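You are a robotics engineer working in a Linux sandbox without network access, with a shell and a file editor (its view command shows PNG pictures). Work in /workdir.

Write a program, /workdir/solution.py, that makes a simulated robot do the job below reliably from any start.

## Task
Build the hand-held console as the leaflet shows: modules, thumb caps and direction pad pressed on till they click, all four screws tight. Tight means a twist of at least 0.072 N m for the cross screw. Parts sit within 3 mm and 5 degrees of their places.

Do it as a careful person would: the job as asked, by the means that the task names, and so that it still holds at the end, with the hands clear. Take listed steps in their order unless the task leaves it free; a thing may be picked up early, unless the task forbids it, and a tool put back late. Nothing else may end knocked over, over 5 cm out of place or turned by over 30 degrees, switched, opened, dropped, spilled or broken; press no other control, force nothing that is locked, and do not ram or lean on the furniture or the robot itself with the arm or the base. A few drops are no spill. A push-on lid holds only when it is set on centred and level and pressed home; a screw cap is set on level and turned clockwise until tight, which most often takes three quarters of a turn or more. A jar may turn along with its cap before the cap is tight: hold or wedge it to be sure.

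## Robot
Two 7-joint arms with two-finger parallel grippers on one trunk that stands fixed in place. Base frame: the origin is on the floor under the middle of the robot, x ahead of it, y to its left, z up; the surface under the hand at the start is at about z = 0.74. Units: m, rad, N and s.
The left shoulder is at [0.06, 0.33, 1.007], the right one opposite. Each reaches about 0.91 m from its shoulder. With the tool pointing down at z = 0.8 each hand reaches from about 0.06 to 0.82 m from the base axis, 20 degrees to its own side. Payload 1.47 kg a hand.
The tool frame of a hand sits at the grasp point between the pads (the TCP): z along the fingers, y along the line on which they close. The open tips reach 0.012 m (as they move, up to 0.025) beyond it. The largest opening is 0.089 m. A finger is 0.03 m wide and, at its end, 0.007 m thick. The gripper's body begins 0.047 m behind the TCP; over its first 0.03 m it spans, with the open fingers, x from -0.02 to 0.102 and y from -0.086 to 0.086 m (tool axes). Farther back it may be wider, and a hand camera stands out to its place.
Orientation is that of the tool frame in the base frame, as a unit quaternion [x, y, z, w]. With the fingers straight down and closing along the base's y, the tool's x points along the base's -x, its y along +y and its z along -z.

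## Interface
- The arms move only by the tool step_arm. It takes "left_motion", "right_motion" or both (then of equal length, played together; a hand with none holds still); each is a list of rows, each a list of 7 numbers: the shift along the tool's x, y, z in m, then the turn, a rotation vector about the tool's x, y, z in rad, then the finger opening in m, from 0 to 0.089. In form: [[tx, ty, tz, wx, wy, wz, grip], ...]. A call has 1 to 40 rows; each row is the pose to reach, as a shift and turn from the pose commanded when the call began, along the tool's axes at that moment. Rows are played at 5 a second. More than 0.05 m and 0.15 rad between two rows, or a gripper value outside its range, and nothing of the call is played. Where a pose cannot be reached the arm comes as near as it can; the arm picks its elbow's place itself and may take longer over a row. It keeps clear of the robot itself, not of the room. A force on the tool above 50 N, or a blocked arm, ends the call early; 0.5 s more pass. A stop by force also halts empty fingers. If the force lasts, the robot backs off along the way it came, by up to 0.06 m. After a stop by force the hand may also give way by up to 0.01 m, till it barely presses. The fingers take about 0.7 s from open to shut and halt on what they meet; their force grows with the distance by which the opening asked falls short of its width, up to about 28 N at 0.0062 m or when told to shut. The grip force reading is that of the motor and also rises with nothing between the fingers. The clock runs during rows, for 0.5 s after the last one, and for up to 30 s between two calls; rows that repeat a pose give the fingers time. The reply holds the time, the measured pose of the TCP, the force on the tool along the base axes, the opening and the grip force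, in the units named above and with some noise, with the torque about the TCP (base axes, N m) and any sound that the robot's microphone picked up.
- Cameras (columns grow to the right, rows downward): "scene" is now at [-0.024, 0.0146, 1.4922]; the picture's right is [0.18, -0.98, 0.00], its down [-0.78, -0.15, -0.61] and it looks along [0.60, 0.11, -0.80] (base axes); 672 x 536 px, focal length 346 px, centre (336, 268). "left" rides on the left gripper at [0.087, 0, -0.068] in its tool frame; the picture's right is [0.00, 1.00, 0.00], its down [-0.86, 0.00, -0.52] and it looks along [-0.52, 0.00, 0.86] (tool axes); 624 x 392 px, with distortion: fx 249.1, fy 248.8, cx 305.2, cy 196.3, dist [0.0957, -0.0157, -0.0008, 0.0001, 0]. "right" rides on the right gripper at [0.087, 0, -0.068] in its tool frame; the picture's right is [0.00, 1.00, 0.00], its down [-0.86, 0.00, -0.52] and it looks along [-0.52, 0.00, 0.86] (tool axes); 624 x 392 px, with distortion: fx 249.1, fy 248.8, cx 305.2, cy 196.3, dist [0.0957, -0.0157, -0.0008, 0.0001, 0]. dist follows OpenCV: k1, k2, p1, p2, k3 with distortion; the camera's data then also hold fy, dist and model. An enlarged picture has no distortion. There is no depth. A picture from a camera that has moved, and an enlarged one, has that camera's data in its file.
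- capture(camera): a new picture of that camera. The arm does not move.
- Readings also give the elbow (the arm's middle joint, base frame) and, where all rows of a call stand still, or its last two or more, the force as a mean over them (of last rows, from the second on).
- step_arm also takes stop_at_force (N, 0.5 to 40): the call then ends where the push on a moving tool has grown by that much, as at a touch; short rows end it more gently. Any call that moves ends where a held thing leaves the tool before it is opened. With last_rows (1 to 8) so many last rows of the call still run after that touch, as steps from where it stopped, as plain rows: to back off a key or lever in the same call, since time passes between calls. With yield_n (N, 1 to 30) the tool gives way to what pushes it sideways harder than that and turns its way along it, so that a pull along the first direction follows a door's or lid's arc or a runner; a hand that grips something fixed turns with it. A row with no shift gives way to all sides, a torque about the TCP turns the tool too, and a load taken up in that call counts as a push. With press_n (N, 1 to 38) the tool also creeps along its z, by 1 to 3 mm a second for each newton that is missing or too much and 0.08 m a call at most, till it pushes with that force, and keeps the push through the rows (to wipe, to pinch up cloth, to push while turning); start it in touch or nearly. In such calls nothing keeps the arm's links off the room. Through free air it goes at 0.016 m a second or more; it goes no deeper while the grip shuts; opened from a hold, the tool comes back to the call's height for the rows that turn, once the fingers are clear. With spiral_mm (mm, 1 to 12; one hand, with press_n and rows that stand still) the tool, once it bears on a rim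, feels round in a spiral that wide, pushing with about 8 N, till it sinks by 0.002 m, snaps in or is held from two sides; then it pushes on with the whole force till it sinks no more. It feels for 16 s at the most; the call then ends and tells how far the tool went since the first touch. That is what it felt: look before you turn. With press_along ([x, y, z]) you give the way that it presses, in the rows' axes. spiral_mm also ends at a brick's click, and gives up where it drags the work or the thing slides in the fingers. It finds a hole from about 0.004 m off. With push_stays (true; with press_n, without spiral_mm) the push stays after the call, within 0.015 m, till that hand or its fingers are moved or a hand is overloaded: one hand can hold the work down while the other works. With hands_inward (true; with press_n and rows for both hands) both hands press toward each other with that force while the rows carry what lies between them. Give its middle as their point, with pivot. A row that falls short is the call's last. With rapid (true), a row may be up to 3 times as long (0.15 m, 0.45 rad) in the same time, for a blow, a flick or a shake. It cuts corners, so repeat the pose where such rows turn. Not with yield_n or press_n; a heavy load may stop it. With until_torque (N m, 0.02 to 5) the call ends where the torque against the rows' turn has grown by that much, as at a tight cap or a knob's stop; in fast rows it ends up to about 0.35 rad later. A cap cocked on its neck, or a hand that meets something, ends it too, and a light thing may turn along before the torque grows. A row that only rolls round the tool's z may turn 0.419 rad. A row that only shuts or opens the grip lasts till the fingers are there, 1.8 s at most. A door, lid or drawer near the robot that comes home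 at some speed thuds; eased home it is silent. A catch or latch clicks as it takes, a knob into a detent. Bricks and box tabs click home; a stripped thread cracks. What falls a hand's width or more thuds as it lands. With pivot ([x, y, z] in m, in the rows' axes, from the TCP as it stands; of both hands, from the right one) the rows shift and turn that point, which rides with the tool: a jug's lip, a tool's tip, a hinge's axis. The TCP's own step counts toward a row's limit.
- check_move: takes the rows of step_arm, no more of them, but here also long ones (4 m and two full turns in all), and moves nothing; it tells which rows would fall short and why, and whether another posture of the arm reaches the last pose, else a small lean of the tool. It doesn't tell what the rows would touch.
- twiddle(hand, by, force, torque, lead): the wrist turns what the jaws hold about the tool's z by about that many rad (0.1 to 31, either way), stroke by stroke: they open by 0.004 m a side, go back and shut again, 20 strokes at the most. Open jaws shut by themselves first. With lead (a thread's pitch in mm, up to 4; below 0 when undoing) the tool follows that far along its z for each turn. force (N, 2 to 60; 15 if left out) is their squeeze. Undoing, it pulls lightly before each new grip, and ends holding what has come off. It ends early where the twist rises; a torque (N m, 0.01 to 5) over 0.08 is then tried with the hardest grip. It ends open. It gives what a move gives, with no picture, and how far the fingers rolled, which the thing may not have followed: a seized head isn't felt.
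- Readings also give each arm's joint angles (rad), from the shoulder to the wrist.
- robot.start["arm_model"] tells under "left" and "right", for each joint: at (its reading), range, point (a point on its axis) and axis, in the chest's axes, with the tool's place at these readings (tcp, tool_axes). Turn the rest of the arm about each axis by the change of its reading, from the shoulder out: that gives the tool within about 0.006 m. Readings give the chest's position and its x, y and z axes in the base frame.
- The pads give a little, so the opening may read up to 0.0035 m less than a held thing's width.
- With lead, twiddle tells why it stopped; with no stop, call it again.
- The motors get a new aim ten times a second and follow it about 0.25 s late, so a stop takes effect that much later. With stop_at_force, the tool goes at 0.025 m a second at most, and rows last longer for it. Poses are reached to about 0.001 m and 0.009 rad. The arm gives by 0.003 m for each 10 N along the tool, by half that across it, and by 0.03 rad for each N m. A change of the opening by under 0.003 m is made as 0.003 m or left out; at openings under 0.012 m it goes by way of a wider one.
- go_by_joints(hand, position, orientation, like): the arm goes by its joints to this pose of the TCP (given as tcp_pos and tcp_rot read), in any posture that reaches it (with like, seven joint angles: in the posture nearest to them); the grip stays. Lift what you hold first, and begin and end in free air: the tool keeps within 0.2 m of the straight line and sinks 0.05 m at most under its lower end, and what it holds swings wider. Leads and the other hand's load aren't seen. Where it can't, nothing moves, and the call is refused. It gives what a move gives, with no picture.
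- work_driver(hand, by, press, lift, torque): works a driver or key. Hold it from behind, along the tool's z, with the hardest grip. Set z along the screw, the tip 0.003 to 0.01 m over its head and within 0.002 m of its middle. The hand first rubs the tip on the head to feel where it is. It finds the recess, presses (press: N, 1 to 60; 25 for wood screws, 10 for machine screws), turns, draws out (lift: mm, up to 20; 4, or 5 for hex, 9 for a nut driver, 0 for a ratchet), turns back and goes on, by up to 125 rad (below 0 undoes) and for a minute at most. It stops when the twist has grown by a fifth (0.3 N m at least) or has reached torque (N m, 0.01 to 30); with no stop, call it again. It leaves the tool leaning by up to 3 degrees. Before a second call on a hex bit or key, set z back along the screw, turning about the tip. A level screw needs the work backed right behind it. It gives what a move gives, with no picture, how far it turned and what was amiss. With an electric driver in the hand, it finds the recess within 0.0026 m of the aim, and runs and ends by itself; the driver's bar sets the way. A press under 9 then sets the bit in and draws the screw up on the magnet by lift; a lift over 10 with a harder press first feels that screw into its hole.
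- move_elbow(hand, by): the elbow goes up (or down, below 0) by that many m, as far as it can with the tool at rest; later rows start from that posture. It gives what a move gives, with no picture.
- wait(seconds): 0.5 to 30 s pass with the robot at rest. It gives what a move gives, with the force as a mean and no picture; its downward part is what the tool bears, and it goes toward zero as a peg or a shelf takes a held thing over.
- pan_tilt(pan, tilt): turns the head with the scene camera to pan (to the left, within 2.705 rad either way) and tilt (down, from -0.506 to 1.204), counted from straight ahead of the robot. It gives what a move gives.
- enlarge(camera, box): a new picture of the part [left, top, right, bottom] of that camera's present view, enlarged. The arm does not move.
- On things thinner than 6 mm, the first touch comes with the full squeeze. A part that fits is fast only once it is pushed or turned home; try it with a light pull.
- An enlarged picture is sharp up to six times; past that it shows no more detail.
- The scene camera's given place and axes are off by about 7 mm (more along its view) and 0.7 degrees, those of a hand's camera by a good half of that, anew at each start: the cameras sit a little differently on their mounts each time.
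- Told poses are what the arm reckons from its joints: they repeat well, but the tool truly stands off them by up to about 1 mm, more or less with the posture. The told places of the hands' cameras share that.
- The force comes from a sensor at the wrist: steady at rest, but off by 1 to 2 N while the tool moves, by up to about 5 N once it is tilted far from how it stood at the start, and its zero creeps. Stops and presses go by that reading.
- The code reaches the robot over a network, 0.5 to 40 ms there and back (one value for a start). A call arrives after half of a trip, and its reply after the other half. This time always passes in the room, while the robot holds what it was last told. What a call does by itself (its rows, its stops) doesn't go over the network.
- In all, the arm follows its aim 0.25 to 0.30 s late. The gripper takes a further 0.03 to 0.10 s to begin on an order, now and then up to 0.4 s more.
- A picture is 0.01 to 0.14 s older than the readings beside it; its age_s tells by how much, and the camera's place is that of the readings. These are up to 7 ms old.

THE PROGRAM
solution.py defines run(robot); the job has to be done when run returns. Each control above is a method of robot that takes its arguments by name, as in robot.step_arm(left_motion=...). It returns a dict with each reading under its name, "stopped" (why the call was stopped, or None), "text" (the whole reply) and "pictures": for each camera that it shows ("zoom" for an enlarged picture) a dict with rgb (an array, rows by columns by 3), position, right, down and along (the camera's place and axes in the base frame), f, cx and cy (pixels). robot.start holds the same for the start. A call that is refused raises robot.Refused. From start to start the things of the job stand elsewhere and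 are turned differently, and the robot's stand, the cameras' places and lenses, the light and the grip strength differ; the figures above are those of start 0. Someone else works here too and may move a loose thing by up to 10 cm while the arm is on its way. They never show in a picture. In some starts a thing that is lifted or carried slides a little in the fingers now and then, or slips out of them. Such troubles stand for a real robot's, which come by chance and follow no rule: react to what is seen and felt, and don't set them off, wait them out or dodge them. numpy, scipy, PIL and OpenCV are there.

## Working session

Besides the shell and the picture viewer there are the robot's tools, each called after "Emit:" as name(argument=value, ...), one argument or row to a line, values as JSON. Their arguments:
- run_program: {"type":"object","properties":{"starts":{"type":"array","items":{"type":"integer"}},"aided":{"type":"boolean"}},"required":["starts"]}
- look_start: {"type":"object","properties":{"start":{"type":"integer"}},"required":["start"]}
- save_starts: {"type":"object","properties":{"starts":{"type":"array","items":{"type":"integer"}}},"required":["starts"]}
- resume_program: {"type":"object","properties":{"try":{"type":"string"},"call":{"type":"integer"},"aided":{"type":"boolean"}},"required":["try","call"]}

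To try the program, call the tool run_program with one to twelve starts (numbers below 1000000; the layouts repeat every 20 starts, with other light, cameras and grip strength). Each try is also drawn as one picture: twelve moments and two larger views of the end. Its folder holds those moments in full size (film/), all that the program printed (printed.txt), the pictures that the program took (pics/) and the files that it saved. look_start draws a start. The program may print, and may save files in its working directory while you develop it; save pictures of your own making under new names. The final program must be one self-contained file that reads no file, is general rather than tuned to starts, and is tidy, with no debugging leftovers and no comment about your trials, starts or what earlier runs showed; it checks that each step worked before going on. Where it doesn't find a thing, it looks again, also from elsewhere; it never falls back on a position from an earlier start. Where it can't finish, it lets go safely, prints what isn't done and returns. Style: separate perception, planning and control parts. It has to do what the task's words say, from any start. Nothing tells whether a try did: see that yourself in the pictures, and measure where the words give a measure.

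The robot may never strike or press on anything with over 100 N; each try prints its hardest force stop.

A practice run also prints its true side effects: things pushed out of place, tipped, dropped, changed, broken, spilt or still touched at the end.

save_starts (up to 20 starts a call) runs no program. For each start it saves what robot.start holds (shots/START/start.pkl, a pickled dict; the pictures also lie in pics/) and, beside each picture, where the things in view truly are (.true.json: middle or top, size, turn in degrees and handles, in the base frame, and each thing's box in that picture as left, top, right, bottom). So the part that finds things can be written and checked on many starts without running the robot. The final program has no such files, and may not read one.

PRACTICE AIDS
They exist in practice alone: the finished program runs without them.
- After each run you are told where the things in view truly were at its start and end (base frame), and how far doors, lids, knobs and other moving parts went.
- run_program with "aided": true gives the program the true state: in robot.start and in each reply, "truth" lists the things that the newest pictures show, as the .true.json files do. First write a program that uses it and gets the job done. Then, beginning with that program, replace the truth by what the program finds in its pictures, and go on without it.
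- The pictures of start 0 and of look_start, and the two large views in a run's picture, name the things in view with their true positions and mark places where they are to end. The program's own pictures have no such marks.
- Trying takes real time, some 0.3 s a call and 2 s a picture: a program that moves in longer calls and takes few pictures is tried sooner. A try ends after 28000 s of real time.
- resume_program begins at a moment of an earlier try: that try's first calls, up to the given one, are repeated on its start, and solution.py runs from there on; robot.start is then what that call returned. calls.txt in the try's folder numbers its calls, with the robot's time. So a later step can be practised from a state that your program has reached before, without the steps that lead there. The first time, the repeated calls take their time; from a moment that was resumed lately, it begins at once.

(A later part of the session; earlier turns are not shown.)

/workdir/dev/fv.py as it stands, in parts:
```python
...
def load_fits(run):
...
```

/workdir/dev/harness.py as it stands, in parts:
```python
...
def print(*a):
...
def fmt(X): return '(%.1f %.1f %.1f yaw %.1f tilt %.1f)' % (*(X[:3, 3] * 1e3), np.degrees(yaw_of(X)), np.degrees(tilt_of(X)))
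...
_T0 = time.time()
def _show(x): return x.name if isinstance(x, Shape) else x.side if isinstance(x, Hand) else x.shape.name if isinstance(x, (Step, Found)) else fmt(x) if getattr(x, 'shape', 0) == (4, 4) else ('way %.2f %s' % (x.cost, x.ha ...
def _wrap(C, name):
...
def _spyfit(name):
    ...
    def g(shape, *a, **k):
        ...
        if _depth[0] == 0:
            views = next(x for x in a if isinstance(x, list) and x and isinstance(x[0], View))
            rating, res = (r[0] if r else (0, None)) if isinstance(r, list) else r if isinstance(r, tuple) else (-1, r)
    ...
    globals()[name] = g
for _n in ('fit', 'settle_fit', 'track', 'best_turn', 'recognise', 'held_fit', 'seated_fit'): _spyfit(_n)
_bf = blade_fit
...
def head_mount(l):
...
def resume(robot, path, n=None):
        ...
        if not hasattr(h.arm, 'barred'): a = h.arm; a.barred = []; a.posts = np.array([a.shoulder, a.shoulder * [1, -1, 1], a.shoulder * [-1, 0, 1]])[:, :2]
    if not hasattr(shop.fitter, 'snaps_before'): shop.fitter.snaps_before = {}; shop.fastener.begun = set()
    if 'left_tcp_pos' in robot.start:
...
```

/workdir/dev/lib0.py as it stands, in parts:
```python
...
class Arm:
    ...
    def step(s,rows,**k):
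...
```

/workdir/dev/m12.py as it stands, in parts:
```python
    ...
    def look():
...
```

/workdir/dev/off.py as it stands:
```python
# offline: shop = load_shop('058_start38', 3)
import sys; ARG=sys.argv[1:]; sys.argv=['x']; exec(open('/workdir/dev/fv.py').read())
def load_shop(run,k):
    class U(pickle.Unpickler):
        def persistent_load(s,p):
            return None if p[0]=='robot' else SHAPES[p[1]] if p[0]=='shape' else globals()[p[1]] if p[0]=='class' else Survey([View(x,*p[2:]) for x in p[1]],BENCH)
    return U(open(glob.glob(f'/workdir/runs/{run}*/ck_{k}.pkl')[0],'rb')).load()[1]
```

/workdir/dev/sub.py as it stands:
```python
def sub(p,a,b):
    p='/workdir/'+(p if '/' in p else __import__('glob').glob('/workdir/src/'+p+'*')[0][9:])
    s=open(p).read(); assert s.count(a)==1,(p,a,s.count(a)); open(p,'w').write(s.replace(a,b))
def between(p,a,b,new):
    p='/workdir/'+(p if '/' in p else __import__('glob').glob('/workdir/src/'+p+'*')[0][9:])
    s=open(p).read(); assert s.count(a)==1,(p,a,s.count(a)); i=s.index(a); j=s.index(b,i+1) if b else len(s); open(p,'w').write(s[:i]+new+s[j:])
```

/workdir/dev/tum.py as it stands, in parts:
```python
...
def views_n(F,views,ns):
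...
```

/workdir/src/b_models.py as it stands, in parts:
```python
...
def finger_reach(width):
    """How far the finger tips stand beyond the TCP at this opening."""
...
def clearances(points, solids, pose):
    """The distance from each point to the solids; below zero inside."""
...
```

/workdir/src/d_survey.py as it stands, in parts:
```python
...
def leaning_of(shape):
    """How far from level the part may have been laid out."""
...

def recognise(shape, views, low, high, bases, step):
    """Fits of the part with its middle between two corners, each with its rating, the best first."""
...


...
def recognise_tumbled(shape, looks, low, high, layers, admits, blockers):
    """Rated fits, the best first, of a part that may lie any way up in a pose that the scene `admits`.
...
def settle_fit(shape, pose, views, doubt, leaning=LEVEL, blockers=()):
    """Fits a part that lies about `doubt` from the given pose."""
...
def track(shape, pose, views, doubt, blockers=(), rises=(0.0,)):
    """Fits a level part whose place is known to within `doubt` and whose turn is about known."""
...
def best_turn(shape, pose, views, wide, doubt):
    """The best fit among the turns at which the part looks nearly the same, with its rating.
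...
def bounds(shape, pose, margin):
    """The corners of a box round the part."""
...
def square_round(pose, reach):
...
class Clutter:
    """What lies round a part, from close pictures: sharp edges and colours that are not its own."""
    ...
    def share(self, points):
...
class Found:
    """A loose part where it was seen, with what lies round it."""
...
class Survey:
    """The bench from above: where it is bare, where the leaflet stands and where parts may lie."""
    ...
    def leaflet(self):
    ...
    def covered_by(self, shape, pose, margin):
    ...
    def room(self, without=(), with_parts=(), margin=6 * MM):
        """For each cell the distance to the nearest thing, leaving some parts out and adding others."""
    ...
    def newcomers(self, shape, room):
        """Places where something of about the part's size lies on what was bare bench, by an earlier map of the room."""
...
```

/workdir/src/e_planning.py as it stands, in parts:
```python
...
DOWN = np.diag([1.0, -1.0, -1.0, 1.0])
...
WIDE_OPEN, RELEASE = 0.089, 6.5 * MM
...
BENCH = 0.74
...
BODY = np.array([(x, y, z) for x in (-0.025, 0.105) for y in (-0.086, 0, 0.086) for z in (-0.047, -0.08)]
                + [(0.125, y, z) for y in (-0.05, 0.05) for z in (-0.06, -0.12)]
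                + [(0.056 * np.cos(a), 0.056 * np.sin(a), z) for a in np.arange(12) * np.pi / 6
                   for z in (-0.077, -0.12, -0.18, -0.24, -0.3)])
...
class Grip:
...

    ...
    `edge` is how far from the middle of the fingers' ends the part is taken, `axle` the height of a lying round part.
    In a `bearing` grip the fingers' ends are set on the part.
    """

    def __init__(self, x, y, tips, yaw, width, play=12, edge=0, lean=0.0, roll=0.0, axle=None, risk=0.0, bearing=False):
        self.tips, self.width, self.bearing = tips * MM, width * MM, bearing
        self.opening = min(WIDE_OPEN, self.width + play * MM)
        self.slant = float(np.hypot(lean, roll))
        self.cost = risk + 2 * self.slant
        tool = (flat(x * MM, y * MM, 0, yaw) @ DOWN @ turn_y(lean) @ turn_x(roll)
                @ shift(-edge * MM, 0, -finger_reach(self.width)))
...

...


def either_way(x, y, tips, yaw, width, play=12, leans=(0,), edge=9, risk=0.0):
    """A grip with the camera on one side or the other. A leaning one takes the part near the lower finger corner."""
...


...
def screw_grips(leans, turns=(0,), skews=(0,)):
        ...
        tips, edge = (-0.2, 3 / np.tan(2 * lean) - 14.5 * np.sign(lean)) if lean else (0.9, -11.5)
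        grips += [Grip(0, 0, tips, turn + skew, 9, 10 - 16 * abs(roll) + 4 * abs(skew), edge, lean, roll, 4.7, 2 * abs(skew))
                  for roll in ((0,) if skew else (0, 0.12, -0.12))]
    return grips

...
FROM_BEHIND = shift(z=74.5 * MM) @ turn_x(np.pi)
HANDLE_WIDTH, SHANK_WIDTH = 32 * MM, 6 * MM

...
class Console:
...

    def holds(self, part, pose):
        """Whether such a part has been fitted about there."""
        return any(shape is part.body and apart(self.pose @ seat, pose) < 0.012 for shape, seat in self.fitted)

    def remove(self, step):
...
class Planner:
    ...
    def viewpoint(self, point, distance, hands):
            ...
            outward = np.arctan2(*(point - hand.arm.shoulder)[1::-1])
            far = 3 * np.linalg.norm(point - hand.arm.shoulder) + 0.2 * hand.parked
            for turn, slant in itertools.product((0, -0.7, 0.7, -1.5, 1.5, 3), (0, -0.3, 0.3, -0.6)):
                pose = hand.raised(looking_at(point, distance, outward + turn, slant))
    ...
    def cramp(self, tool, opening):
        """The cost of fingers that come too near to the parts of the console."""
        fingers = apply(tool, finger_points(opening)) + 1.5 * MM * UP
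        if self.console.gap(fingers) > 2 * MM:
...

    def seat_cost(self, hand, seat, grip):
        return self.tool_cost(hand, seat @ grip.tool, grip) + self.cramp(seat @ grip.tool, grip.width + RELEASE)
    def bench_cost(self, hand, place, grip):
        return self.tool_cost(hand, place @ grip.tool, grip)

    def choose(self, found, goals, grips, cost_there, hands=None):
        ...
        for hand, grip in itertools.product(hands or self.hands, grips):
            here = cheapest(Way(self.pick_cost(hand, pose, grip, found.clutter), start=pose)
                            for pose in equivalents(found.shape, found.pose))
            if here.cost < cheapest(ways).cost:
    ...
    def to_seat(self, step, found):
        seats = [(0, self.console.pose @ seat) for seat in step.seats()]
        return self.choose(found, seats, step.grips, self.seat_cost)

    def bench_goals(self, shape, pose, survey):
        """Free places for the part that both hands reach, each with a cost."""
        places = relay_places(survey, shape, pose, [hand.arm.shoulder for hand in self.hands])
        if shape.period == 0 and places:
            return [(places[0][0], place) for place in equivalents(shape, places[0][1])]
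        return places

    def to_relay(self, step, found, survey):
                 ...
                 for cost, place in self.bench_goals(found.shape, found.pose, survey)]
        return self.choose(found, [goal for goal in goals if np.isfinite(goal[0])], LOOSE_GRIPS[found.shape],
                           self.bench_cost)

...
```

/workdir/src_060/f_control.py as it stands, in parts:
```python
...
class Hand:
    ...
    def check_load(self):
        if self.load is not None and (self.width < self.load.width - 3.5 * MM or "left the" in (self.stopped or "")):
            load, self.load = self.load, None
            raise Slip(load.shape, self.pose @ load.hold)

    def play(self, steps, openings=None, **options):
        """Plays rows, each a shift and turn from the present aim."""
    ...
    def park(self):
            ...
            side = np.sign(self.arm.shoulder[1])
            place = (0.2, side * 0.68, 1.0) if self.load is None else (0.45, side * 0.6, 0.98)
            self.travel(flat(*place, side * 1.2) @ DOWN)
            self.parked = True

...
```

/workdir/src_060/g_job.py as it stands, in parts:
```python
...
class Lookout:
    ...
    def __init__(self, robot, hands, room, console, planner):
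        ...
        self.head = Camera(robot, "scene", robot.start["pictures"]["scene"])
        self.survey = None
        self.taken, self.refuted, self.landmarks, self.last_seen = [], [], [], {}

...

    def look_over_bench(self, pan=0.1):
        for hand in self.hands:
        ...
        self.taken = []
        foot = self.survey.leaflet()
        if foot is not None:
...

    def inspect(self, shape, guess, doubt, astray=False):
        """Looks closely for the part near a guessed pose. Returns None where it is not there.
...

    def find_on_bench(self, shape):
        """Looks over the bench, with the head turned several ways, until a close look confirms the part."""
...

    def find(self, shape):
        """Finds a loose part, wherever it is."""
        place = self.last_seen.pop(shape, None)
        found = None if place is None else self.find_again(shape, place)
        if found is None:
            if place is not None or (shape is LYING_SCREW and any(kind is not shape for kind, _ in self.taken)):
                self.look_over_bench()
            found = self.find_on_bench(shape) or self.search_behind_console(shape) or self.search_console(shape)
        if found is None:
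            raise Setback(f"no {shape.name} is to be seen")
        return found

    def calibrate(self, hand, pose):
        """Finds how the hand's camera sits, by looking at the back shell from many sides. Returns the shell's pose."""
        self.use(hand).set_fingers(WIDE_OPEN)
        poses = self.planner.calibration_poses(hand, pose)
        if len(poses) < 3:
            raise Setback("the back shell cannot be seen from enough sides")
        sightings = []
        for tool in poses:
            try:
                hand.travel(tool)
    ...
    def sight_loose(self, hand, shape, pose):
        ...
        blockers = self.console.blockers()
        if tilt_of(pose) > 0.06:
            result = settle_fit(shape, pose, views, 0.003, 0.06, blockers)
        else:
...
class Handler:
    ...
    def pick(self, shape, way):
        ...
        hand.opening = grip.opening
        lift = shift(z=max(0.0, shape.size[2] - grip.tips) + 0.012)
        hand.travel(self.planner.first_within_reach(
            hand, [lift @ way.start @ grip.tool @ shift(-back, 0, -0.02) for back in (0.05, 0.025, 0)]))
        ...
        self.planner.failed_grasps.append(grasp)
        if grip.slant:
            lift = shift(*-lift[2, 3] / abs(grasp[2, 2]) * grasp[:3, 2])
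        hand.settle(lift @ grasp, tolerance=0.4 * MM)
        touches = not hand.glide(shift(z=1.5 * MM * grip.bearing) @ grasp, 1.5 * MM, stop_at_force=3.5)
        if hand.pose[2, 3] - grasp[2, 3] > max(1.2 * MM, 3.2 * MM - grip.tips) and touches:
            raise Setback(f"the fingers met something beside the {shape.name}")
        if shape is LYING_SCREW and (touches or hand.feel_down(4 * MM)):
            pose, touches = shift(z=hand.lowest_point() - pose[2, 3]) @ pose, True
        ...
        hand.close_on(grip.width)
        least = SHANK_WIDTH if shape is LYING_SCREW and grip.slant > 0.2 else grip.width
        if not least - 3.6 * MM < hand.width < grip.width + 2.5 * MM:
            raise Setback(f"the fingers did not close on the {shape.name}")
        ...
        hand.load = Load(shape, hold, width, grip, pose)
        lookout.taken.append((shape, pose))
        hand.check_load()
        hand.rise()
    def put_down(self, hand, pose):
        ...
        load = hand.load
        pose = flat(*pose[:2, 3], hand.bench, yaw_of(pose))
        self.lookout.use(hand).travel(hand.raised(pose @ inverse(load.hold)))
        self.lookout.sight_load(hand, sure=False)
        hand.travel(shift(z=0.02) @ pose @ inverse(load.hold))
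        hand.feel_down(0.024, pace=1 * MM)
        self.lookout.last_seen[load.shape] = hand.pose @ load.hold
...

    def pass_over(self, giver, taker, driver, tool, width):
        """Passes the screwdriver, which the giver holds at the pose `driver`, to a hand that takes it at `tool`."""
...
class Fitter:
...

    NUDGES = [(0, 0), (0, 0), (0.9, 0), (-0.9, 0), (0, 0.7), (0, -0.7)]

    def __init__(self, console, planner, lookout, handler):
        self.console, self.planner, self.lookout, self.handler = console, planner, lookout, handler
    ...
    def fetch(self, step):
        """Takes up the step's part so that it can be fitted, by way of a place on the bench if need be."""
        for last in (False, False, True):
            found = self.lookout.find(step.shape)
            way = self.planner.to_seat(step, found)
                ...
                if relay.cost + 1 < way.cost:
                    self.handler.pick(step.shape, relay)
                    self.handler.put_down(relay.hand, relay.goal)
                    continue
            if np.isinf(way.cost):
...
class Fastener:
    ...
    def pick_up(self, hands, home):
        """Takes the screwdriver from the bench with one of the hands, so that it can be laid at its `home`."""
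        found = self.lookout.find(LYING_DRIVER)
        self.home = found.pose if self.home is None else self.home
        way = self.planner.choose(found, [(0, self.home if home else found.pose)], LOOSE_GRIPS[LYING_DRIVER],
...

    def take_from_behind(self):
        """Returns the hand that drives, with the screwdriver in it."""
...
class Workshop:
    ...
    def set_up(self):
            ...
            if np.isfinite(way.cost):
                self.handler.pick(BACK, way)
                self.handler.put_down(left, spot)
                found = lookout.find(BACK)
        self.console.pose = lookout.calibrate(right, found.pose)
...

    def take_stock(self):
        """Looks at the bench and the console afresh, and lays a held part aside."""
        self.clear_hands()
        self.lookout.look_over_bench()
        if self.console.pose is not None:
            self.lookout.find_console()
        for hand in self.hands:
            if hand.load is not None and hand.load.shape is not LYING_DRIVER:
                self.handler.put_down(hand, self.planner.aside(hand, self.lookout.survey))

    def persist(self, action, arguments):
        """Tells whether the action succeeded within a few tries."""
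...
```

View /workdir/pics/m.png

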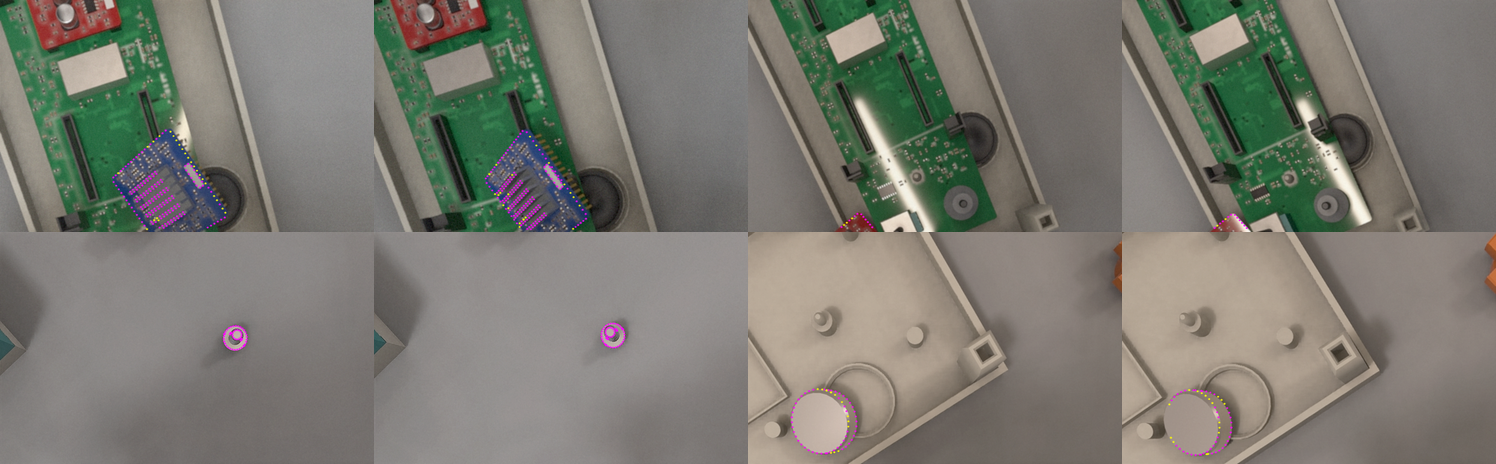

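```bash
cd /workdir && python3 - <<'EOF'
exec(open('dev/sub.py').read())
# ---------------- planning
sub('e_', '''    In a `bearing` grip the fingers' ends are set on the part.
    """

    def __init__(self, x, y, tips, yaw, width, play=12, edge=0, lean=0.0, roll=0.0, axle=None, risk=0.0, bearing=False):
        self.tips, self.width, self.bearing = tips * MM, width * MM, bearing
''', '''    In a `bearing` grip the fingers' ends are set on the part. `rest` is the part's pose over a place on the bench
    at which it is laid down, and `leeway` how far short of the grip the fingers may be stopped.
    """

    def __init__(self, x, y, tips, yaw, width, play=12, edge=0, lean=0.0, roll=0.0, axle=None, risk=0.0, bearing=False):
        self.tips, self.width, self.bearing = tips * MM, width * MM, bearing
        self.rest, self.leeway = np.eye(4), max(1.2 * MM, 3.2 * MM - self.tips)
''')
sub('e_', '''def either_way(''', '''class OddGrip(Grip):
    """A grip on a part that has fallen. It is laid down as near to its proper attitude as the bench lets the hand lean."""

    ATTITUDES = np.array([DOWN @ turn_y(lean) @ turn_x(roll)
                          for lean in np.arange(-0.7, 1.15, 0.025) for roll in np.arange(-0.35, 0.36, 0.05)])

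    def __init__(self, shape, tool, width, opening, bite, cost):
        self.tool, self.width, self.opening, self.bearing = tool, width, opening, False
        self.slant, self.leeway = 1.0, max(1.2 * MM, bite - 2 * MM)
        hold, ups = inverse(tool), self.ATTITUDES[:, 2, :3].T
        part, fingers, body = ((points @ ups).min(axis=0)
                               for points in (apply(hold, shape.walls[::3]), finger_points(opening), BODY))
        floors = np.minimum(part, fingers - 0.5 * MM)
        misses = np.abs(np.arccos(np.clip((hold @ shape.own)[:3, 2] @ ups, -1, 1)) - tilt_of(shape.own))
        costs = np.where(body - floors > 0.0315, 3 * misses + 80 * (part - floors) + 0.4 * np.arccos(-ups[2]), np.inf)
        best = np.argmin(costs)
        laid = self.ATTITUDES[best] @ hold
        self.rest = turn_z(-yaw_of(laid)) @ shift(*-apply(laid, shape.middle)[:2], -floors[best]) @ laid
        self.cost = cost + costs[best]


def approaches(shape, pose):
    """Tool frames at the part's middle whose fingers close on opposite faces of it, or nearly so."""
    body = pose @ shape.own
    body, turns = (body, (0, np.pi / 2)) if shape.body.period else (spun(body, UP), np.arange(6) * np.pi / 6)
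    lines = [body[:3, 2]] + [(body @ turn_z(turn))[:3, 1] for turn in turns]
    lines = [line for line in lines if abs(line[2]) < 0.65]
    lines += [unit([*unit(line[:2]), np.sign(line[2]) * max(0.15, abs(line[2]) - 0.3)]) for line in lines if abs(line[2]) > 0.25]
    for line, lean in itertools.product(lines + [-line for line in lines], (-0.42, -0.2, 0, 0.3, 0.6, 0.75, 0.88)):
        down = unit(line * line[2] - UP)
        yield frame(np.c_[np.cross(line, down), line, down], apply(pose, shape.middle)) @ turn_y(lean)


def pinches(points):
    """Where the fingers' ends may go to pinch a part whose points are given along the tool's axes, from its middle.

    Each comes as a cost, the middle between the ends, the width, and how far inside the pads the part is met.
    """
    nearest, side = points[:, 2].min(), np.abs(points[:, 0]).max()
    edges = np.unique(np.round(np.linspace(-1, 1, 9) * min(0.02, 0.0105 + 0.3 * side), 3))
    for edge, depth in itertools.product(edges, np.arange(nearest + 3 * MM, min(8 * MM, nearest + 0.034), 1.25 * MM)):
        inside = np.minimum(0.015 - np.abs(points[:, 0] - edge), depth - points[:, 2])
        sure, near = points[inside > 2 * MM], points[inside > -1.5 * MM, 1]
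        if len(sure) < 6 or np.ptp(near) > np.ptp(sure[:, 1]) + 1 * MM:
            continue
        faces = sure[:, 1].min(), sure[:, 1].max()
        met = [(inside > 2 * MM) & (np.abs(points[:, 1] - face) < 0.3 * MM) for face in faces]
        first, second = (points[contact].mean(axis=0) * [1, 0, 1] for contact in met)
        width, bite = faces[1] - faces[0], min(inside[contact].max() for contact in met)
        skew = np.linalg.norm(first - second) / max(width, 1 * MM)
        if 4 * MM < width < WIDE_OPEN - 0.008 and skew < 0.4:
            cost = 4 * skew + 50 * np.linalg.norm(first + second) + 300 * max(0.0, 5 * MM - bite) + 5 * abs(edge)
            yield cost, (edge, np.mean(faces), depth), width, bite


def either_way(''')
sub('e_', '''    def holds(self, part, pose):
        """Whether such a part has been fitted about there."""
        return any(shape is part.body and apart(self.pose @ seat, pose) < 0.012 for shape, seat in self.fitted)
''', '''    def clearances(self, points):
        """How far each point is from the fitted parts."""
        if self.gap(points) > 0.01:
            return np.full(len(points), 0.01)
        return np.min([np.full(len(points), 0.01)] + [clearances(points, *blocker) for blocker in self.blockers()], axis=0)

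    def admits(self, part, pose, play):
        """Whether a loose part can lie at this pose: not sunk into the bench or the console, and not a fitted one."""
        points, middle = apply(pose, part.walls[::len(part.walls) // 90 | 1]), apply(pose, part.middle)
        fitted = any(np.linalg.norm(apply(self.pose @ seat, shape.middle) - middle) < 0.007
                     for shape, seat in self.fitted if shape is part.body)
        return not fitted and points[:, 2].min() > BENCH - 3 * MM - play and np.mean(self.clearances(points) < -play) < 0.15

    def leaves_be(self, part, pose):
        """Whether a part at this pose lies as it was laid out: level, and on the bench or on its trestles."""
        return (tilt_of(pose) < (0.4 if part is BOARD else TILTED) and not self.beneath(pose)
                and pose[2, 3] < BENCH + part.rests.max() + 5 * MM)
''')
between('e_', '''        fingers = apply(tool, finger_points(opening)) + 1.5 * MM * UP''', '''    def seat_cost(''', '''        return 1000 * max(0.0, 2 * MM - self.console.clearances(apply(tool, finger_points(opening)) + 1.5 * MM * UP).min())

    def odd_grips(self, shape, pose):
        """For each approach to a fallen part, the best grip for which the fingers find room."""
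        def free(tool, opening):
            fingers = apply(tool, finger_points(opening))
            floor = BENCH + (7.5 * MM if self.console.gap(fingers) < -2 * MM else 0.5 * MM)
            return fingers[:, 2].min() > floor and self.console.clearances(np.r_[fingers, fingers - 0.02 * tool[:3, 2]]).min() > 1 * MM
        grips = []
        for axes in approaches(shape, pose):
            ways = sorted(((cost + risk, place, width, width + play, bite)
                           for cost, place, width, bite in pinches(apply(inverse(axes) @ pose, shape.walls))
                           for play, risk in ((0.012, 0), (0.006, 0.4))), key=lambda way: way[0])
            for cost, place, width, opening, bite in ways:
                tool = axes @ shift(*place) @ shift(z=-finger_reach(width))
                if self.room.admits(tool, opening) and free(tool, opening):
                    grips.append(OddGrip(shape, inverse(pose) @ tool, width, opening, bite, cost))
                    break
        return sorted(grips, key=lambda grip: grip.cost)

    def pick_cost(self, hand, pose, grip, clutter):
        tool = pose @ grip.tool
        lowest = apply(tool, finger_points(grip.opening))[:, 2].min() - BENCH
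        cost = np.inf if lowest < -5 * MM else self.tool_cost(hand, tool, grip) + grip.cost
        if np.isfinite(cost):
            cost += self.cramp(tool, grip.opening)
        if clutter is not None and lowest < 0.02:
            cost += 200 * max(0.0, clutter.share(apply(pose, grip.footprint())) - 0.004)
        alike = [apart(tool, failed) < 0.015 and abs(tool[:3, 1] @ failed[:3, 1]) > 0.9 for failed in self.failed_grasps]
        return cost + 2 * sum(alike)

''')
sub('e_', "return self.tool_cost(hand, place @ grip.tool, grip)", "return self.tool_cost(hand, place @ grip.rest @ grip.tool, grip)")
sub('e_', '''            here = cheapest(Way(self.pick_cost(hand, pose, grip, found.clutter), start=pose)
                            for pose in equivalents(found.shape, found.pose))''', '''            starts = [found.pose] if isinstance(grip, OddGrip) else equivalents(found.shape, found.pose)
            here = cheapest(Way(self.pick_cost(hand, pose, grip, found.clutter), start=pose) for pose in starts)''')
sub('e_', '''        seats = [(0, self.console.pose @ seat) for seat in step.seats()]
        return self.choose(found, seats, step.grips, self.seat_cost)
''', '''        seats = [(0, self.console.pose @ seat) for seat in step.seats()]
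        return self.choose(found, seats, step.grips, self.seat_cost) if tilt_of(found.pose) < leaning_of(found.shape) + 0.15 else Way()

    def loose_grips(self, found):
        """The grips by which the part can be moved to another place on the bench."""
        shape, pose = found.shape, found.pose
        if self.console.leaves_be(shape, pose) or shape.radius > 0.04:
            return LOOSE_GRIPS[shape]
        return LOOSE_GRIPS[shape] * (tilt_of(pose) < TILTED) + self.odd_grips(shape, pose)
''')
sub('e_', '''        return self.choose(found, [goal for goal in goals if np.isfinite(goal[0])], LOOSE_GRIPS[found.shape],
                           self.bench_cost)''', '''        return self.choose(found, [goal for goal in goals if np.isfinite(goal[0])], self.loose_grips(found), self.bench_cost)''')
EOF
```

```text
(no output)
```

```bash
cd /workdir && python3 - <<'EOF'
exec(open('dev/sub.py').read())
sub('d_', '''def recognise(shape,''', '''def near_level(shape, pose):
    return tilt_of(pose) < (0.4 if shape is BOARD else TILTED)


def recognise(shape,''')
sub('e_', '''        return (tilt_of(pose) < (0.4 if part is BOARD else TILTED) and not self.beneath(pose)
                and pose[2, 3] < BENCH + part.rests.max() + 5 * MM)''',
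'''        return near_level(part, pose) and pose[2, 3] < BENCH + part.rests.max() + 5 * MM and not self.beneath(pose)''')
sub('e_', "if tilt_of(found.pose) < leaning_of(found.shape) + 0.15 else Way()", "if near_level(found.shape, found.pose) else Way()")
sub('e_', "LOOSE_GRIPS[shape] * (tilt_of(pose) < TILTED)", "LOOSE_GRIPS[shape] * near_level(shape, pose)")
sub('e_', '''    at which it is laid down, and `leeway` how far short of the grip the fingers may be stopped.
    """

    def __init__(self, x, y, tips, yaw, width, play=12, edge=0, lean=0.0, roll=0.0, axle=None, risk=0.0, bearing=False):
        self.tips, self.width, self.bearing = tips * MM, width * MM, bearing
''', '''    at which it is laid down, `leeway` how far short of the grip the fingers may be stopped, and `shortfall` by how
    much their opening may read less than the width.
    """

    def __init__(self, x, y, tips, yaw, width, play=12, edge=0, lean=0.0, roll=0.0, axle=None, risk=0.0, bearing=False,
                 shortfall=3.6):
        self.tips, self.width, self.bearing, self.shortfall = tips * MM, width * MM, bearing, shortfall * MM
''')
sub('e_', "self.slant, self.leeway = 1.0, max(1.2 * MM, bite - 2 * MM)", "self.leeway, self.shortfall = max(1.2 * MM, bite - 2 * MM), min(7 * MM, 0.65 * width)")
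sub('e_', '''        self.slant = float(np.hypot(lean, roll))
        self.cost = risk + 2 * self.slant
''', '''        self.cost = risk + 2 * float(np.hypot(lean, roll))
''')
sub('e_', '''        grips += [Grip(0, 0, tips, turn + skew, 9, 10 - 16 * abs(roll) + 4 * abs(skew), edge, lean, roll, 4.7, 2 * abs(skew))
                  for roll in ((0,) if skew else (0, 0.12, -0.12))]''', '''        grips += [Grip(0, 0, tips, turn + skew, 9, 10 - 16 * abs(roll) + 4 * abs(skew), edge, lean, roll, 4.7, 2 * abs(skew),
                       shortfall=6.6 if lean else 3.6) for roll in ((0,) if skew else (0, 0.12, -0.12))]''')
sub('e_', "HANDLE_WIDTH, SHANK_WIDTH = 32 * MM, 6 * MM", "HANDLE_WIDTH = 32 * MM")
sub('e_', '''            far = 3 * np.linalg.norm(point - hand.arm.shoulder) + 0.2 * hand.parked
''', '''            far = 3 * np.linalg.norm(point - hand.arm.shoulder) + 0.2 * hand.parked + 2 * (hand.load is None)
''')
# ---------------- control
sub('f_', "(self.width < self.load.width - 3.5 * MM or", "(self.width < max(self.load.width - 3.5 * MM, self.load.width / 2) or")
sub('f_', '''        if self.load is not None and (self.width < max(self.load.width - 3.5 * MM, self.load.width / 2) or "left the" in (self.stopped or "")):
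            load, self.load = self.load, None
''', '''        load = self.load
        if load is not None and (self.width < max(load.width - 3.5 * MM, load.width / 2) or "left the" in (self.stopped or "")):
            self.load = None
''')
sub('f_', '''            place = (0.2, side * 0.68, 1.0) if self.load is None else (0.45, side * 0.6, 0.98)
            self.travel(flat(*place, side * 1.2) @ DOWN)
''', '''            place = (0.2, side * 0.68, 1.0) if self.load is None else (0.45, side * 0.56, BENCH + 0.1)
            self.travel(self.raised(flat(*place, side * 1.2) @ DOWN))
''')
# ---------------- job
sub('g_', '''        self.survey = None
        self.taken,''', '''        self.survey, self.once_free = None, 0.0
        self.taken,''')
between('g_', '    def look_over_bench(', '        foot = self.survey.leaflet()', '''    def glance(self, pan=0.1):
        """The bench as the head camera shows it now."""
        self.robot.pan_tilt(pan=pan, tilt=0.88)
        mount = head_mount(self.landmarks)
        camera = View(self.robot.capture(camera="scene")["pictures"]["scene"], mount).camera
        area = np.array([(x, y, BENCH) for x in (0.2, 0.94) for y in (-0.5, 0.7)])
        return Survey([View(picture, mount) for picture in self.head.pictures(camera, area, 0.7 * MM, 8)], BENCH)

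    def note_taken(self, shape, pose):
        self.taken.append((shape, pose))
        self.once_free = np.maximum(self.once_free, self.survey.room(without=self.taken))

    def look_over_bench(self, pan=0.1):
        for hand in self.hands:
            hand.park()
        self.survey, self.taken = self.glance(pan), []
''')
between('g_', '    def inspect(', '    def find_on_bench(', '''    def inspect(self, shape, guess, doubt):
        """Looks closely for the part, lying as it was laid out, near a guessed pose. Returns None where it is not there."""
        guess = flat(*guess[:2, 3], BENCH, yaw_of(guess))
        hand = self.hover_over(guess[:3, 3], max(0.19, 1.9 * (shape.radius + doubt)))
        if hand is None:
            return None
        step = float(np.clip(shape.radius / 60, 0.35 * MM, 1.5 * MM))
        wide = hand.photograph(square_round(guess, shape.radius + doubt), step / 2, 2)
        rests = shape.rests if hand.calibrated else np.linspace(-0.008, 0.008, 4)
        rated = recognise(shape, wide, guess[:2, 3] - doubt, guess[:2, 3] + doubt, hand.bench + rests, step)
        poses = [result.pose for rating, result in rated if rating > 0.3 and not self.console.beneath(result.pose)]
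        if not poses:
            return None
        rating, result = best_turn(shape, poses[0], hand.photograph(bounds(shape, poses[0], 0.004), most=3), wide, step)
        return Found(shape, result.pose, Clutter(wide, shape, result.pose, hand.bench)) if rating > 0.55 else None

    def look_round(self, shape, point, doubt):
        """Looks from three sides for a part that may lie any way up near the point. Returns rated fits and pictures."""
        area = square_round(shift(*point), shape.radius + doubt + 0.004)
        hand = self.hover_over(point, max(0.19, 1.9 * (shape.radius + doubt)))
        if hand is None:
            return [], []
        tool, looks = hand.pose, [hand.photograph(area, most=2)]
        for side in (-1, 1):
            asides = [shift(x, side * y) for x, y in ((-0.03, 0.055), (0.03, 0.055), (0, 0.03), (side * 0.04, 0), (0, 0))]
            hand.travel(self.planner.first_within_reach(hand, [tool @ aside for aside in asides]))
            looks.append(hand.photograph(area, most=2))
        layers = [(hand.bench, 0.045)]
        if shape is SCREW and doubt > 0.02:
            layers = [(hand.bench, 2 * MM)] + [(hand.bench + PLATE - 5 * MM, 6 * MM)] * self.console.beneath(shift(*point), doubt)
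        return recognise_tumbled(shape, looks, point[:2] - doubt, point[:2] + doubt, layers, self.console.admits,
                                 self.console.blockers()), looks[0]

    def inspect_fallen(self, shape, place, doubt):
        """Looks closely for a part that has fallen about there. Returns None where it is not there."""
        body = SCREW if shape is LYING_SCREW else shape
        point = np.r_[place[:2, 3], BENCH + (0.025 if self.console.beneath(place, 0.02) else 0.008)]
        rated, wide = self.look_round(body, point, doubt)
        points = []
        for point in [apply(result.pose, body.middle) for rating, result in rated if rating > 0.35]:
            if len(points) < 2 and all(np.linalg.norm(point - other) > body.radius for other in points):
                points.append(point)
        for point in points:
            rated, views = self.look_round(body, point, 0.4 * body.radius)
            if rated and rated[0][0] > 0.55:
                pose = rated[0][1].pose
                if shape is LYING_SCREW:
                    pose = spun(pose, -UP) @ inverse(shape.own)
                    pose = levelled(pose) if tilt_of(pose) < 0.2 else pose
                return Found(shape, pose, None if self.console.beneath(pose) else Clutter(wide + views, shape, pose, BENCH))
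        return None

    def sight_shell(self, shell, guess):
        """Looks closely for the console by the shell on its top. Tells whether it is about there."""
        hand = self.hover_over(guess[:3, 3], 0.26)
        if hand is None:
            return False
        views = hand.photograph(bounds(shell, guess, 0.025), 0.3 * MM, 3)
        result = track(shell, guess, views, 0.025, self.console.blockers(but=shell))
        if result.quality > 0.55:
            self.console.correct(shell, result.pose)
        return result.quality > 0.55

    def find_console(self):
        """Looks for the console at its last place, and else from afar round that. A fallen part may hide it."""
        shell = self.console.top_shell()
        before = levelled(self.console.pose_of(shell))
        if not self.sight_shell(shell, before):
            self.look_over_bench()
            guesses = search(shell, self.survey.views, before[:2, 3] - 0.13, before[:2, 3] + 0.13, before[2, 3], 2.5 * MM,
                             yaw_of(before) + np.arange(-1.5, 1.5, 0.02), 2)
            any(self.sight_shell(shell, guess) for _, guess in guesses)

    def places_behind_console(self):
        """Places along the strip of bench that the console hides from the head camera."""
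        if not self.console.fitted:
            return []
        rim = [(x, y, 0) for x in (-0.13, -0.065, 0, 0.065, 0.13) for y in (-0.08, 0.08)]
        rim += [(x, y, 0) for x in (-0.145, 0.145) for y in (-0.03, 0.03)]
        sight = unit((self.console.pose[:3, 3] - self.survey.plan.eye) * [1, 1, 0])
        return [shift(*point) for point in apply(self.console.pose, rim)
                if self.console.beneath(shift(*point - 0.05 * sight), 0.012)]

    def find_behind_console(self, shape):
        return next(filter(None, (self.inspect(shape, place, 0.04) for place in self.places_behind_console())), None)

    def find_fallen(self, shape):
        """Looks for a part that may lie any way up: at what is new on the bench, in the console and behind it."""
        room, unseen = self.once_free * self.survey.plan.valid, self.places_behind_console()
        if self.console.fitted:
            for shell in (BACK, self.console.top_shell()):
                room *= ~self.survey.covered_by(shell, self.console.pose_of(shell), 3 * MM)
            unseen = [self.console.pose @ shift(x) for x in (0, -0.078, 0.078)] + unseen
        if shape in self.last_seen:
            unseen.sort(key=lambda place: apart(place, self.last_seen[shape]))
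        places = [(place, 0.018) for place in self.survey.newcomers(shape, room)[:4]] + [(place, 0.05) for place in unseen]
        return next(filter(None, (self.inspect_fallen(shape, *place) for place in places)), None)

''')
between('g_', '    def find(self, shape):', '    def calibrate(', '''    def find(self, shape):
        """Finds a loose part, wherever it is and however it lies."""
        def at_last_place(look, doubt):
            return lambda _: None if place is None else look(shape, place, doubt)

        def afresh(_):
            if place is not None or (shape is LYING_SCREW and any(kind is not shape for kind, _ in self.taken)):
                self.look_over_bench()
        place = self.last_seen.get(shape)
        if place is None or self.console.leaves_be(shape, place):
            searches = [at_last_place(self.inspect, 0.03), afresh, self.find_on_bench, self.find_behind_console,
                        at_last_place(self.inspect_fallen, 0.045), self.find_fallen]
        else:
            searches = [at_last_place(self.inspect_fallen, 0.045), afresh, self.find_fallen, self.find_on_bench]
        found = next(filter(None, (look_for(shape) for look_for in searches)), None)
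        if found is None:
            raise Setback(f"no {shape.name} is to be seen")
        self.last_seen.pop(shape, None)
        return found

''')
sub('g_', "        if tilt_of(pose) > 0.06:\n            result = settle_fit(shape, pose, views, 0.003, 0.06, blockers)",
          "        if tilt_of(pose) > TILTED:\n            result = settle_fit(shape, pose, views, min(0.003, shape.radius / 7), 0.06, blockers)")
sub('g_', '''        lift = shift(z=max(0.0, shape.size[2] - grip.tips) + 0.012)
''', '''        reach = apply(way.start @ grip.tool, finger_points(grip.opening))[:, 2].min()
        lift = shift(z=max(0.0, apply(way.start, shape.walls)[:, 2].max() - reach) + 0.012)
''')
sub('g_', '''        if grip.slant:
            lift = shift(*-lift[2, 3] / abs(grasp[2, 2]) * grasp[:3, 2])
        hand.settle(lift @ grasp, tolerance=0.4 * MM)
''', '''        hand.settle(grasp @ shift(z=-lift[2, 3] / abs(grasp[2, 2])), tolerance=0.4 * MM)
''')
sub('g_', "> max(1.2 * MM, 3.2 * MM - grip.tips) and touches", "> grip.leeway and touches")
sub('g_', "        if shape is LYING_SCREW and (touches or hand.feel_down(4 * MM)):", "        if shape is LYING_SCREW and not isinstance(grip, OddGrip) and (touches or hand.feel_down(4 * MM)):")
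sub('g_', '''        least = SHANK_WIDTH if shape is LYING_SCREW and grip.slant > 0.2 else grip.width
        if not least - 3.6 * MM < hand.width < grip.width + 2.5 * MM:''', '''        if not -grip.shortfall < hand.width - grip.width < 2.5 * MM:''')
sub('g_', "        lookout.taken.append((shape, pose))\n", "        lookout.note_taken(shape, pose)\n")
sub('g_', '''        pose = flat(*pose[:2, 3], hand.bench, yaw_of(pose))
        self.lookout.use(hand)''', '''        pose = flat(*pose[:2, 3], hand.bench, yaw_of(pose)) @ load.grip.rest
        self.lookout.use(hand)''')
sub('g_', "        hand.feel_down(0.024, pace=1 * MM)", "        hand.feel_down(0.028, pace=1 * MM)")
sub('g_', '''    def pass_over(''', '''    def relay(self, shape, way):
        self.pick(shape, way)
        self.put_down(way.hand, way.goal)

    def lay_aside(self, hand):
        """Lays the held part where the bench was bare before and still is, as far as the arm lets that be seen."""
        survey = self.lookout.glance()
        survey.bare &= self.lookout.survey.bare
        self.put_down(hand, self.planner.aside(hand, survey))

    def pass_over(''')
sub('g_', '''        for last in (False, False, True):
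            found = self.lookout.find(step.shape)''', '''        for last in [False] * self.MOST_RELAYS + [True]:
            found = self.lookout.find(step.shape)''')
sub('g_', '''                    self.handler.pick(step.shape, relay)
                    self.handler.put_down(relay.hand, relay.goal)
''', '''                    self.handler.relay(step.shape, relay)
''')
sub('g_', '''(0, 0.7), (0, -0.7)]
''', '''(0, 0.7), (0, -0.7)]
    MOST_RELAYS = 4
''')
between('g_', '''        found = self.lookout.find(LYING_DRIVER)
        self.home =''', '    def take_from_behind(', '''        planner, grips = self.planner, LOOSE_GRIPS[LYING_DRIVER]
        for last in (False, True):
            found = self.lookout.find(LYING_DRIVER)
            self.home = found.pose if self.home is None else self.home
            way = planner.choose(found, [(0, self.home if home else levelled(found.pose))], grips, planner.bench_cost, hands)
            if np.isfinite(way.cost) or last:
                break
            self.lookout.look_over_bench()
            way = planner.choose(found, planner.bench_goals(LYING_DRIVER, found.pose, self.lookout.survey), grips,
                                 planner.bench_cost)
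            if np.isinf(way.cost):
                break
            self.handler.relay(LYING_DRIVER, way)
        if np.isinf(way.cost):
            raise Setback("no hand reaches the screwdriver")
        self.handler.pick(LYING_DRIVER, way)
        way.hand.set_fingers(0)

''')
sub('g_', '''                self.handler.pick(BACK, way)
                self.handler.put_down(left, spot)
''', '''                self.handler.relay(BACK, way)
''')
between('g_', '    def take_stock(', '    def persist(', '''    def take_stock(self):
        """Lays a held part aside, and makes sure where the console stands."""
        self.clear_hands()
        for hand in self.hands:
            if hand.load is not None and hand.load.shape is not LYING_DRIVER:
                self.handler.lay_aside(hand)
        if self.console.pose is not None:
            self.lookout.find_console()

''')
EOF
grep -n "slant\b" src/*.py dev/harness.py | cut -c1-140; ./mk m1
```

```text
src/e_planning.py:228:def looking_at(point, distance, yaw, slant=0.0):
src/e_planning.py:231:    Without a slant the camera is right over the point; with one it stands off to the tool's x.
src/e_planning.py:233:    rot = turn_z(yaw) @ DOWN @ turn_y(CAMERA_LEAN - 0.17 - slant)
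src/e_planning.py:456:            for turn, slant in itertools.product((0, -0.7, 0.7, -1.5, 1.5, 3), (0, -0.3, 0.3, -0.6)):
src/e_planning.py:457:                pose = hand.raised(looking_at(point, distance, outward + turn, slant))
src/e_planning.py:459:                    ways.append(Way(hand.arm.strain(pose) + far + 2 * abs(slant) + 0.05 * abs(turn), hand, goal=pose))
src/e_planning.py:466:        poses = [hand.raised(looking_at(apply(pose, (x, 0, 0)), distance, yaw, slant))
src/e_planning.py:467:                 for x, distance, slant in ((0, 0.2, 0), (0.04, 0.21, 0.37), (-0.04, 0.21, 0.37), (0, 0.24, -0.35))
dev/harness.py:42:def _show(x): return x.name if isinstance(x, Shape) else x.side if isinstance(x, Hand) else x.shape.name if isinstance(x, 
```

```bash
cd /workdir && python3 - <<'EOF'
exec(open('dev/sub.py').read())
sub('g_', '''                if shape is LYING_SCREW:
                    pose = spun(pose, -UP) @ inverse(shape.own)
                    pose = levelled(pose) if tilt_of(pose) < 0.2 else pose
''', '''                if isinstance(shape, Lying):
                    pose = spun(pose @ body.own, -UP) @ inverse(shape.own)
                if tilt_of(pose) < (0.2 if shape is LYING_SCREW else TILTED):
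                    pose = levelled(pose)
''')
sub('dev/harness.py', "' w%.0f slant %.2f' % (x.grip.width * 1e3, x.grip.slant)", "' w%.0f gcost %.2f %s' % (x.grip.width * 1e3, x.grip.cost, 'odd tilt %.0f rest %.0f' % (np.degrees(np.pi - tilt_of(x.start @ x.grip.tool)), np.degrees(tilt_of(x.grip.rest))) if isinstance(x.grip, OddGrip) else '')")
sub('dev/harness.py', "views = next(x for x in a if isinstance(x, list) and x and isinstance(x[0], View))", "views = sum(a[0], []) if name == 'recognise_tumbled' else next(x for x in a if isinstance(x, list) and x and isinstance(x[0], View))")
sub('dev/harness.py', "'held_fit', 'seated_fit'):", "'held_fit', 'seated_fit', 'recognise_tumbled'):")
sub('dev/harness.py', "    if not hasattr(shop.fitter, 'snaps_before')", "    if not hasattr(shop.lookout, 'once_free'): shop.lookout.once_free = 0.0\n    if not hasattr(shop.fitter, 'snaps_before')")
EOF
cat > dev/odd.py <<'EOF'
exec(open('/workdir/dev/tum.py').read().split("if __name__")[0])
def plan(run,k,step,c,doubt,looks,**kw):
    shop=load_shop(run,k); sh=step.shape; body=SCREW if sh is LYING_SCREW else sh
    F,views=load_fits(run); looks=[views_n(F,views,l) for l in looks]; c=np.array(c)
    t=time.time()
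    R=recognise_tumbled(body,looks,c-doubt,c+doubt,[(.7395,kw.get('height',.045))],shop.console.admits,shop.console.blockers())
    pose=R[0][1].pose
    if sh is LYING_SCREW: pose=spun(pose,-UP)@inverse(sh.own)
    print(run,sh.name,round(R[0][0],2),fmt(pose),'%.1fs'%(time.time()-t)); t=time.time()
    G=shop.planner.odd_grips(sh,pose); print(' grips',len(G),'%.1fs'%(time.time()-t)); t=time.time()
    def say(g): 
        T=pose@g.tool
        return 'cost %.2f w%.1f open %.1f leeway %.1f tooltilt %.0f low %.1f rest tilt %.0f lay tilt %.0f'%(g.cost,g.width*1e3,g.opening*1e3,g.leeway*1e3,np.degrees(np.pi-tilt_of(T)),apply(T,finger_points(g.opening))[:,2].min()*1e3,np.degrees(tilt_of(g.rest)),np.degrees(np.pi-tilt_of(g.rest@g.tool)))
    for g in G[:4]: print('   ',say(g))
    w=shop.planner.to_relay(step,Found(sh,pose),shop.lookout.survey)
    print(' way %.2f'%w.cost,'%.1fs'%(time.time()-t), *((w.hand.side,say(w.grip) if isinstance(w.grip,OddGrip) else 'plain') if w.hand else ()))
plan('059_start25',5,INNER_STEPS[5],(.5028,.0627),.035,[[388,389],[391,392]])
plan('059_start46',4,INNER_STEPS[4],(.42,.1354),.03,[[449,450],[452,453]])
plan('059_start40',8,SCREW_STEPS[0],(.458,-.071),.008,[[568,569],[571,572]],height=.002)
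plan('058_start20',1,INNER_STEPS[1],(.538,.047),.04,[[183,184],[186,187]])
EOF
ls runs/058_start20*/ck* runs/059_start46*/ck*; python3 dev/odd.py
```

```text
runs/058_start20/ck_0.pkl
runs/058_start20/ck_1.pkl
runs/059_start46/ck_0.pkl
runs/059_start46/ck_1.pkl
runs/059_start46/ck_2.pkl
runs/059_start46/ck_3.pkl
runs/059_start46/ck_4.pkl
059_start25 processor module 0.8 (504.9 61.5 765.6 yaw -36.6 tilt 39.3) 7.6s
 grips 30 0.7s
    cost 0.79 w20.0 open 32.0 leeway 3.4 tooltilt 39 low 758.5 rest tilt 0 lay tilt 0
    cost 0.79 w20.0 open 32.0 leeway 3.4 tooltilt 39 low 758.5 rest tilt 0 lay tilt 0
    cost 0.84 w40.0 open 46.0 leeway 3.8 tooltilt 0 low 766.7 rest tilt 1 lay tilt 39
    cost 0.86 w20.0 open 32.0 leeway 2.9 tooltilt 43 low 770.0 rest tilt 1 lay tilt 3
 way 1.30 1.5s left cost 0.79 w20.0 open 32.0 leeway 3.4 tooltilt 39 low 758.5 rest tilt 0 lay tilt 0
059_start46 amplifier module 0.61 (425.4 135.7 745.3 yaw 100.3 tilt 10.9) 5.4s
 grips 13 1.3s
    cost 1.22 w6.9 open 18.9 leeway 1.9 tooltilt 16 low 751.0 rest tilt 0 lay tilt 9
    cost 1.37 w6.9 open 12.9 leeway 2.1 tooltilt 11 low 752.4 rest tilt 0 lay tilt 3
    cost 1.37 w6.9 open 12.9 leeway 2.1 tooltilt 11 low 752.4 rest tilt 0 lay tilt 3
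    cost 1.68 w6.9 open 18.9 leeway 1.2 tooltilt 20 low 752.3 rest tilt 0 lay tilt 14
 way 3.51 2.2s right cost 1.68 w6.9 open 18.9 leeway 1.2 tooltilt 20 low 752.3 rest tilt 0 lay tilt 14
059_start40 screw 1.0 (458.5 -67.1 742.5 yaw 86.1 tilt 108.3) 1.8s
 grips 72 0.8s
    cost 3.57 w4.7 open 16.7 leeway 3.2 tooltilt 11 low 742.1 rest tilt 47 lay tilt 50
    cost 3.57 w4.7 open 16.7 leeway 3.2 tooltilt 11 low 742.0 rest tilt 55 lay tilt 50
    cost 3.57 w4.7 open 16.7 leeway 3.2 tooltilt 11 low 742.0 rest tilt 55 lay tilt 50
    cost 3.58 w4.7 open 16.7 leeway 3.2 tooltilt 11 low 742.0 rest tilt 75 lay tilt 50
 way 4.48 11.4s left cost 3.57 w4.7 open 16.7 leeway 3.2 tooltilt 11 low 742.0 rest tilt 55 lay tilt 50
058_start20 speaker 0.75 (539.9 67.8 751.9 yaw -178.6 tilt 167.7) 2.3s
 grips 17 2.0s
    cost 5.91 w27.9 open 39.9 leeway 1.9 tooltilt 50 low 748.0 rest tilt 94 lay tilt 23
    cost 6.24 w27.9 open 39.9 leeway 2.0 tooltilt 43 low 747.9 rest tilt 102 lay tilt 23
    cost 6.36 w27.9 open 39.9 leeway 2.8 tooltilt 34 low 747.9 rest tilt 109 lay tilt 24
    cost 6.53 w27.5 open 39.5 leeway 1.2 tooltilt 24 low 748.7 rest tilt 93 lay tilt 50
 way 6.95 5.0s left cost 6.36 w27.9 open 39.9 leeway 2.8 tooltilt 34 low 747.9 rest tilt 109 lay tilt 24
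```

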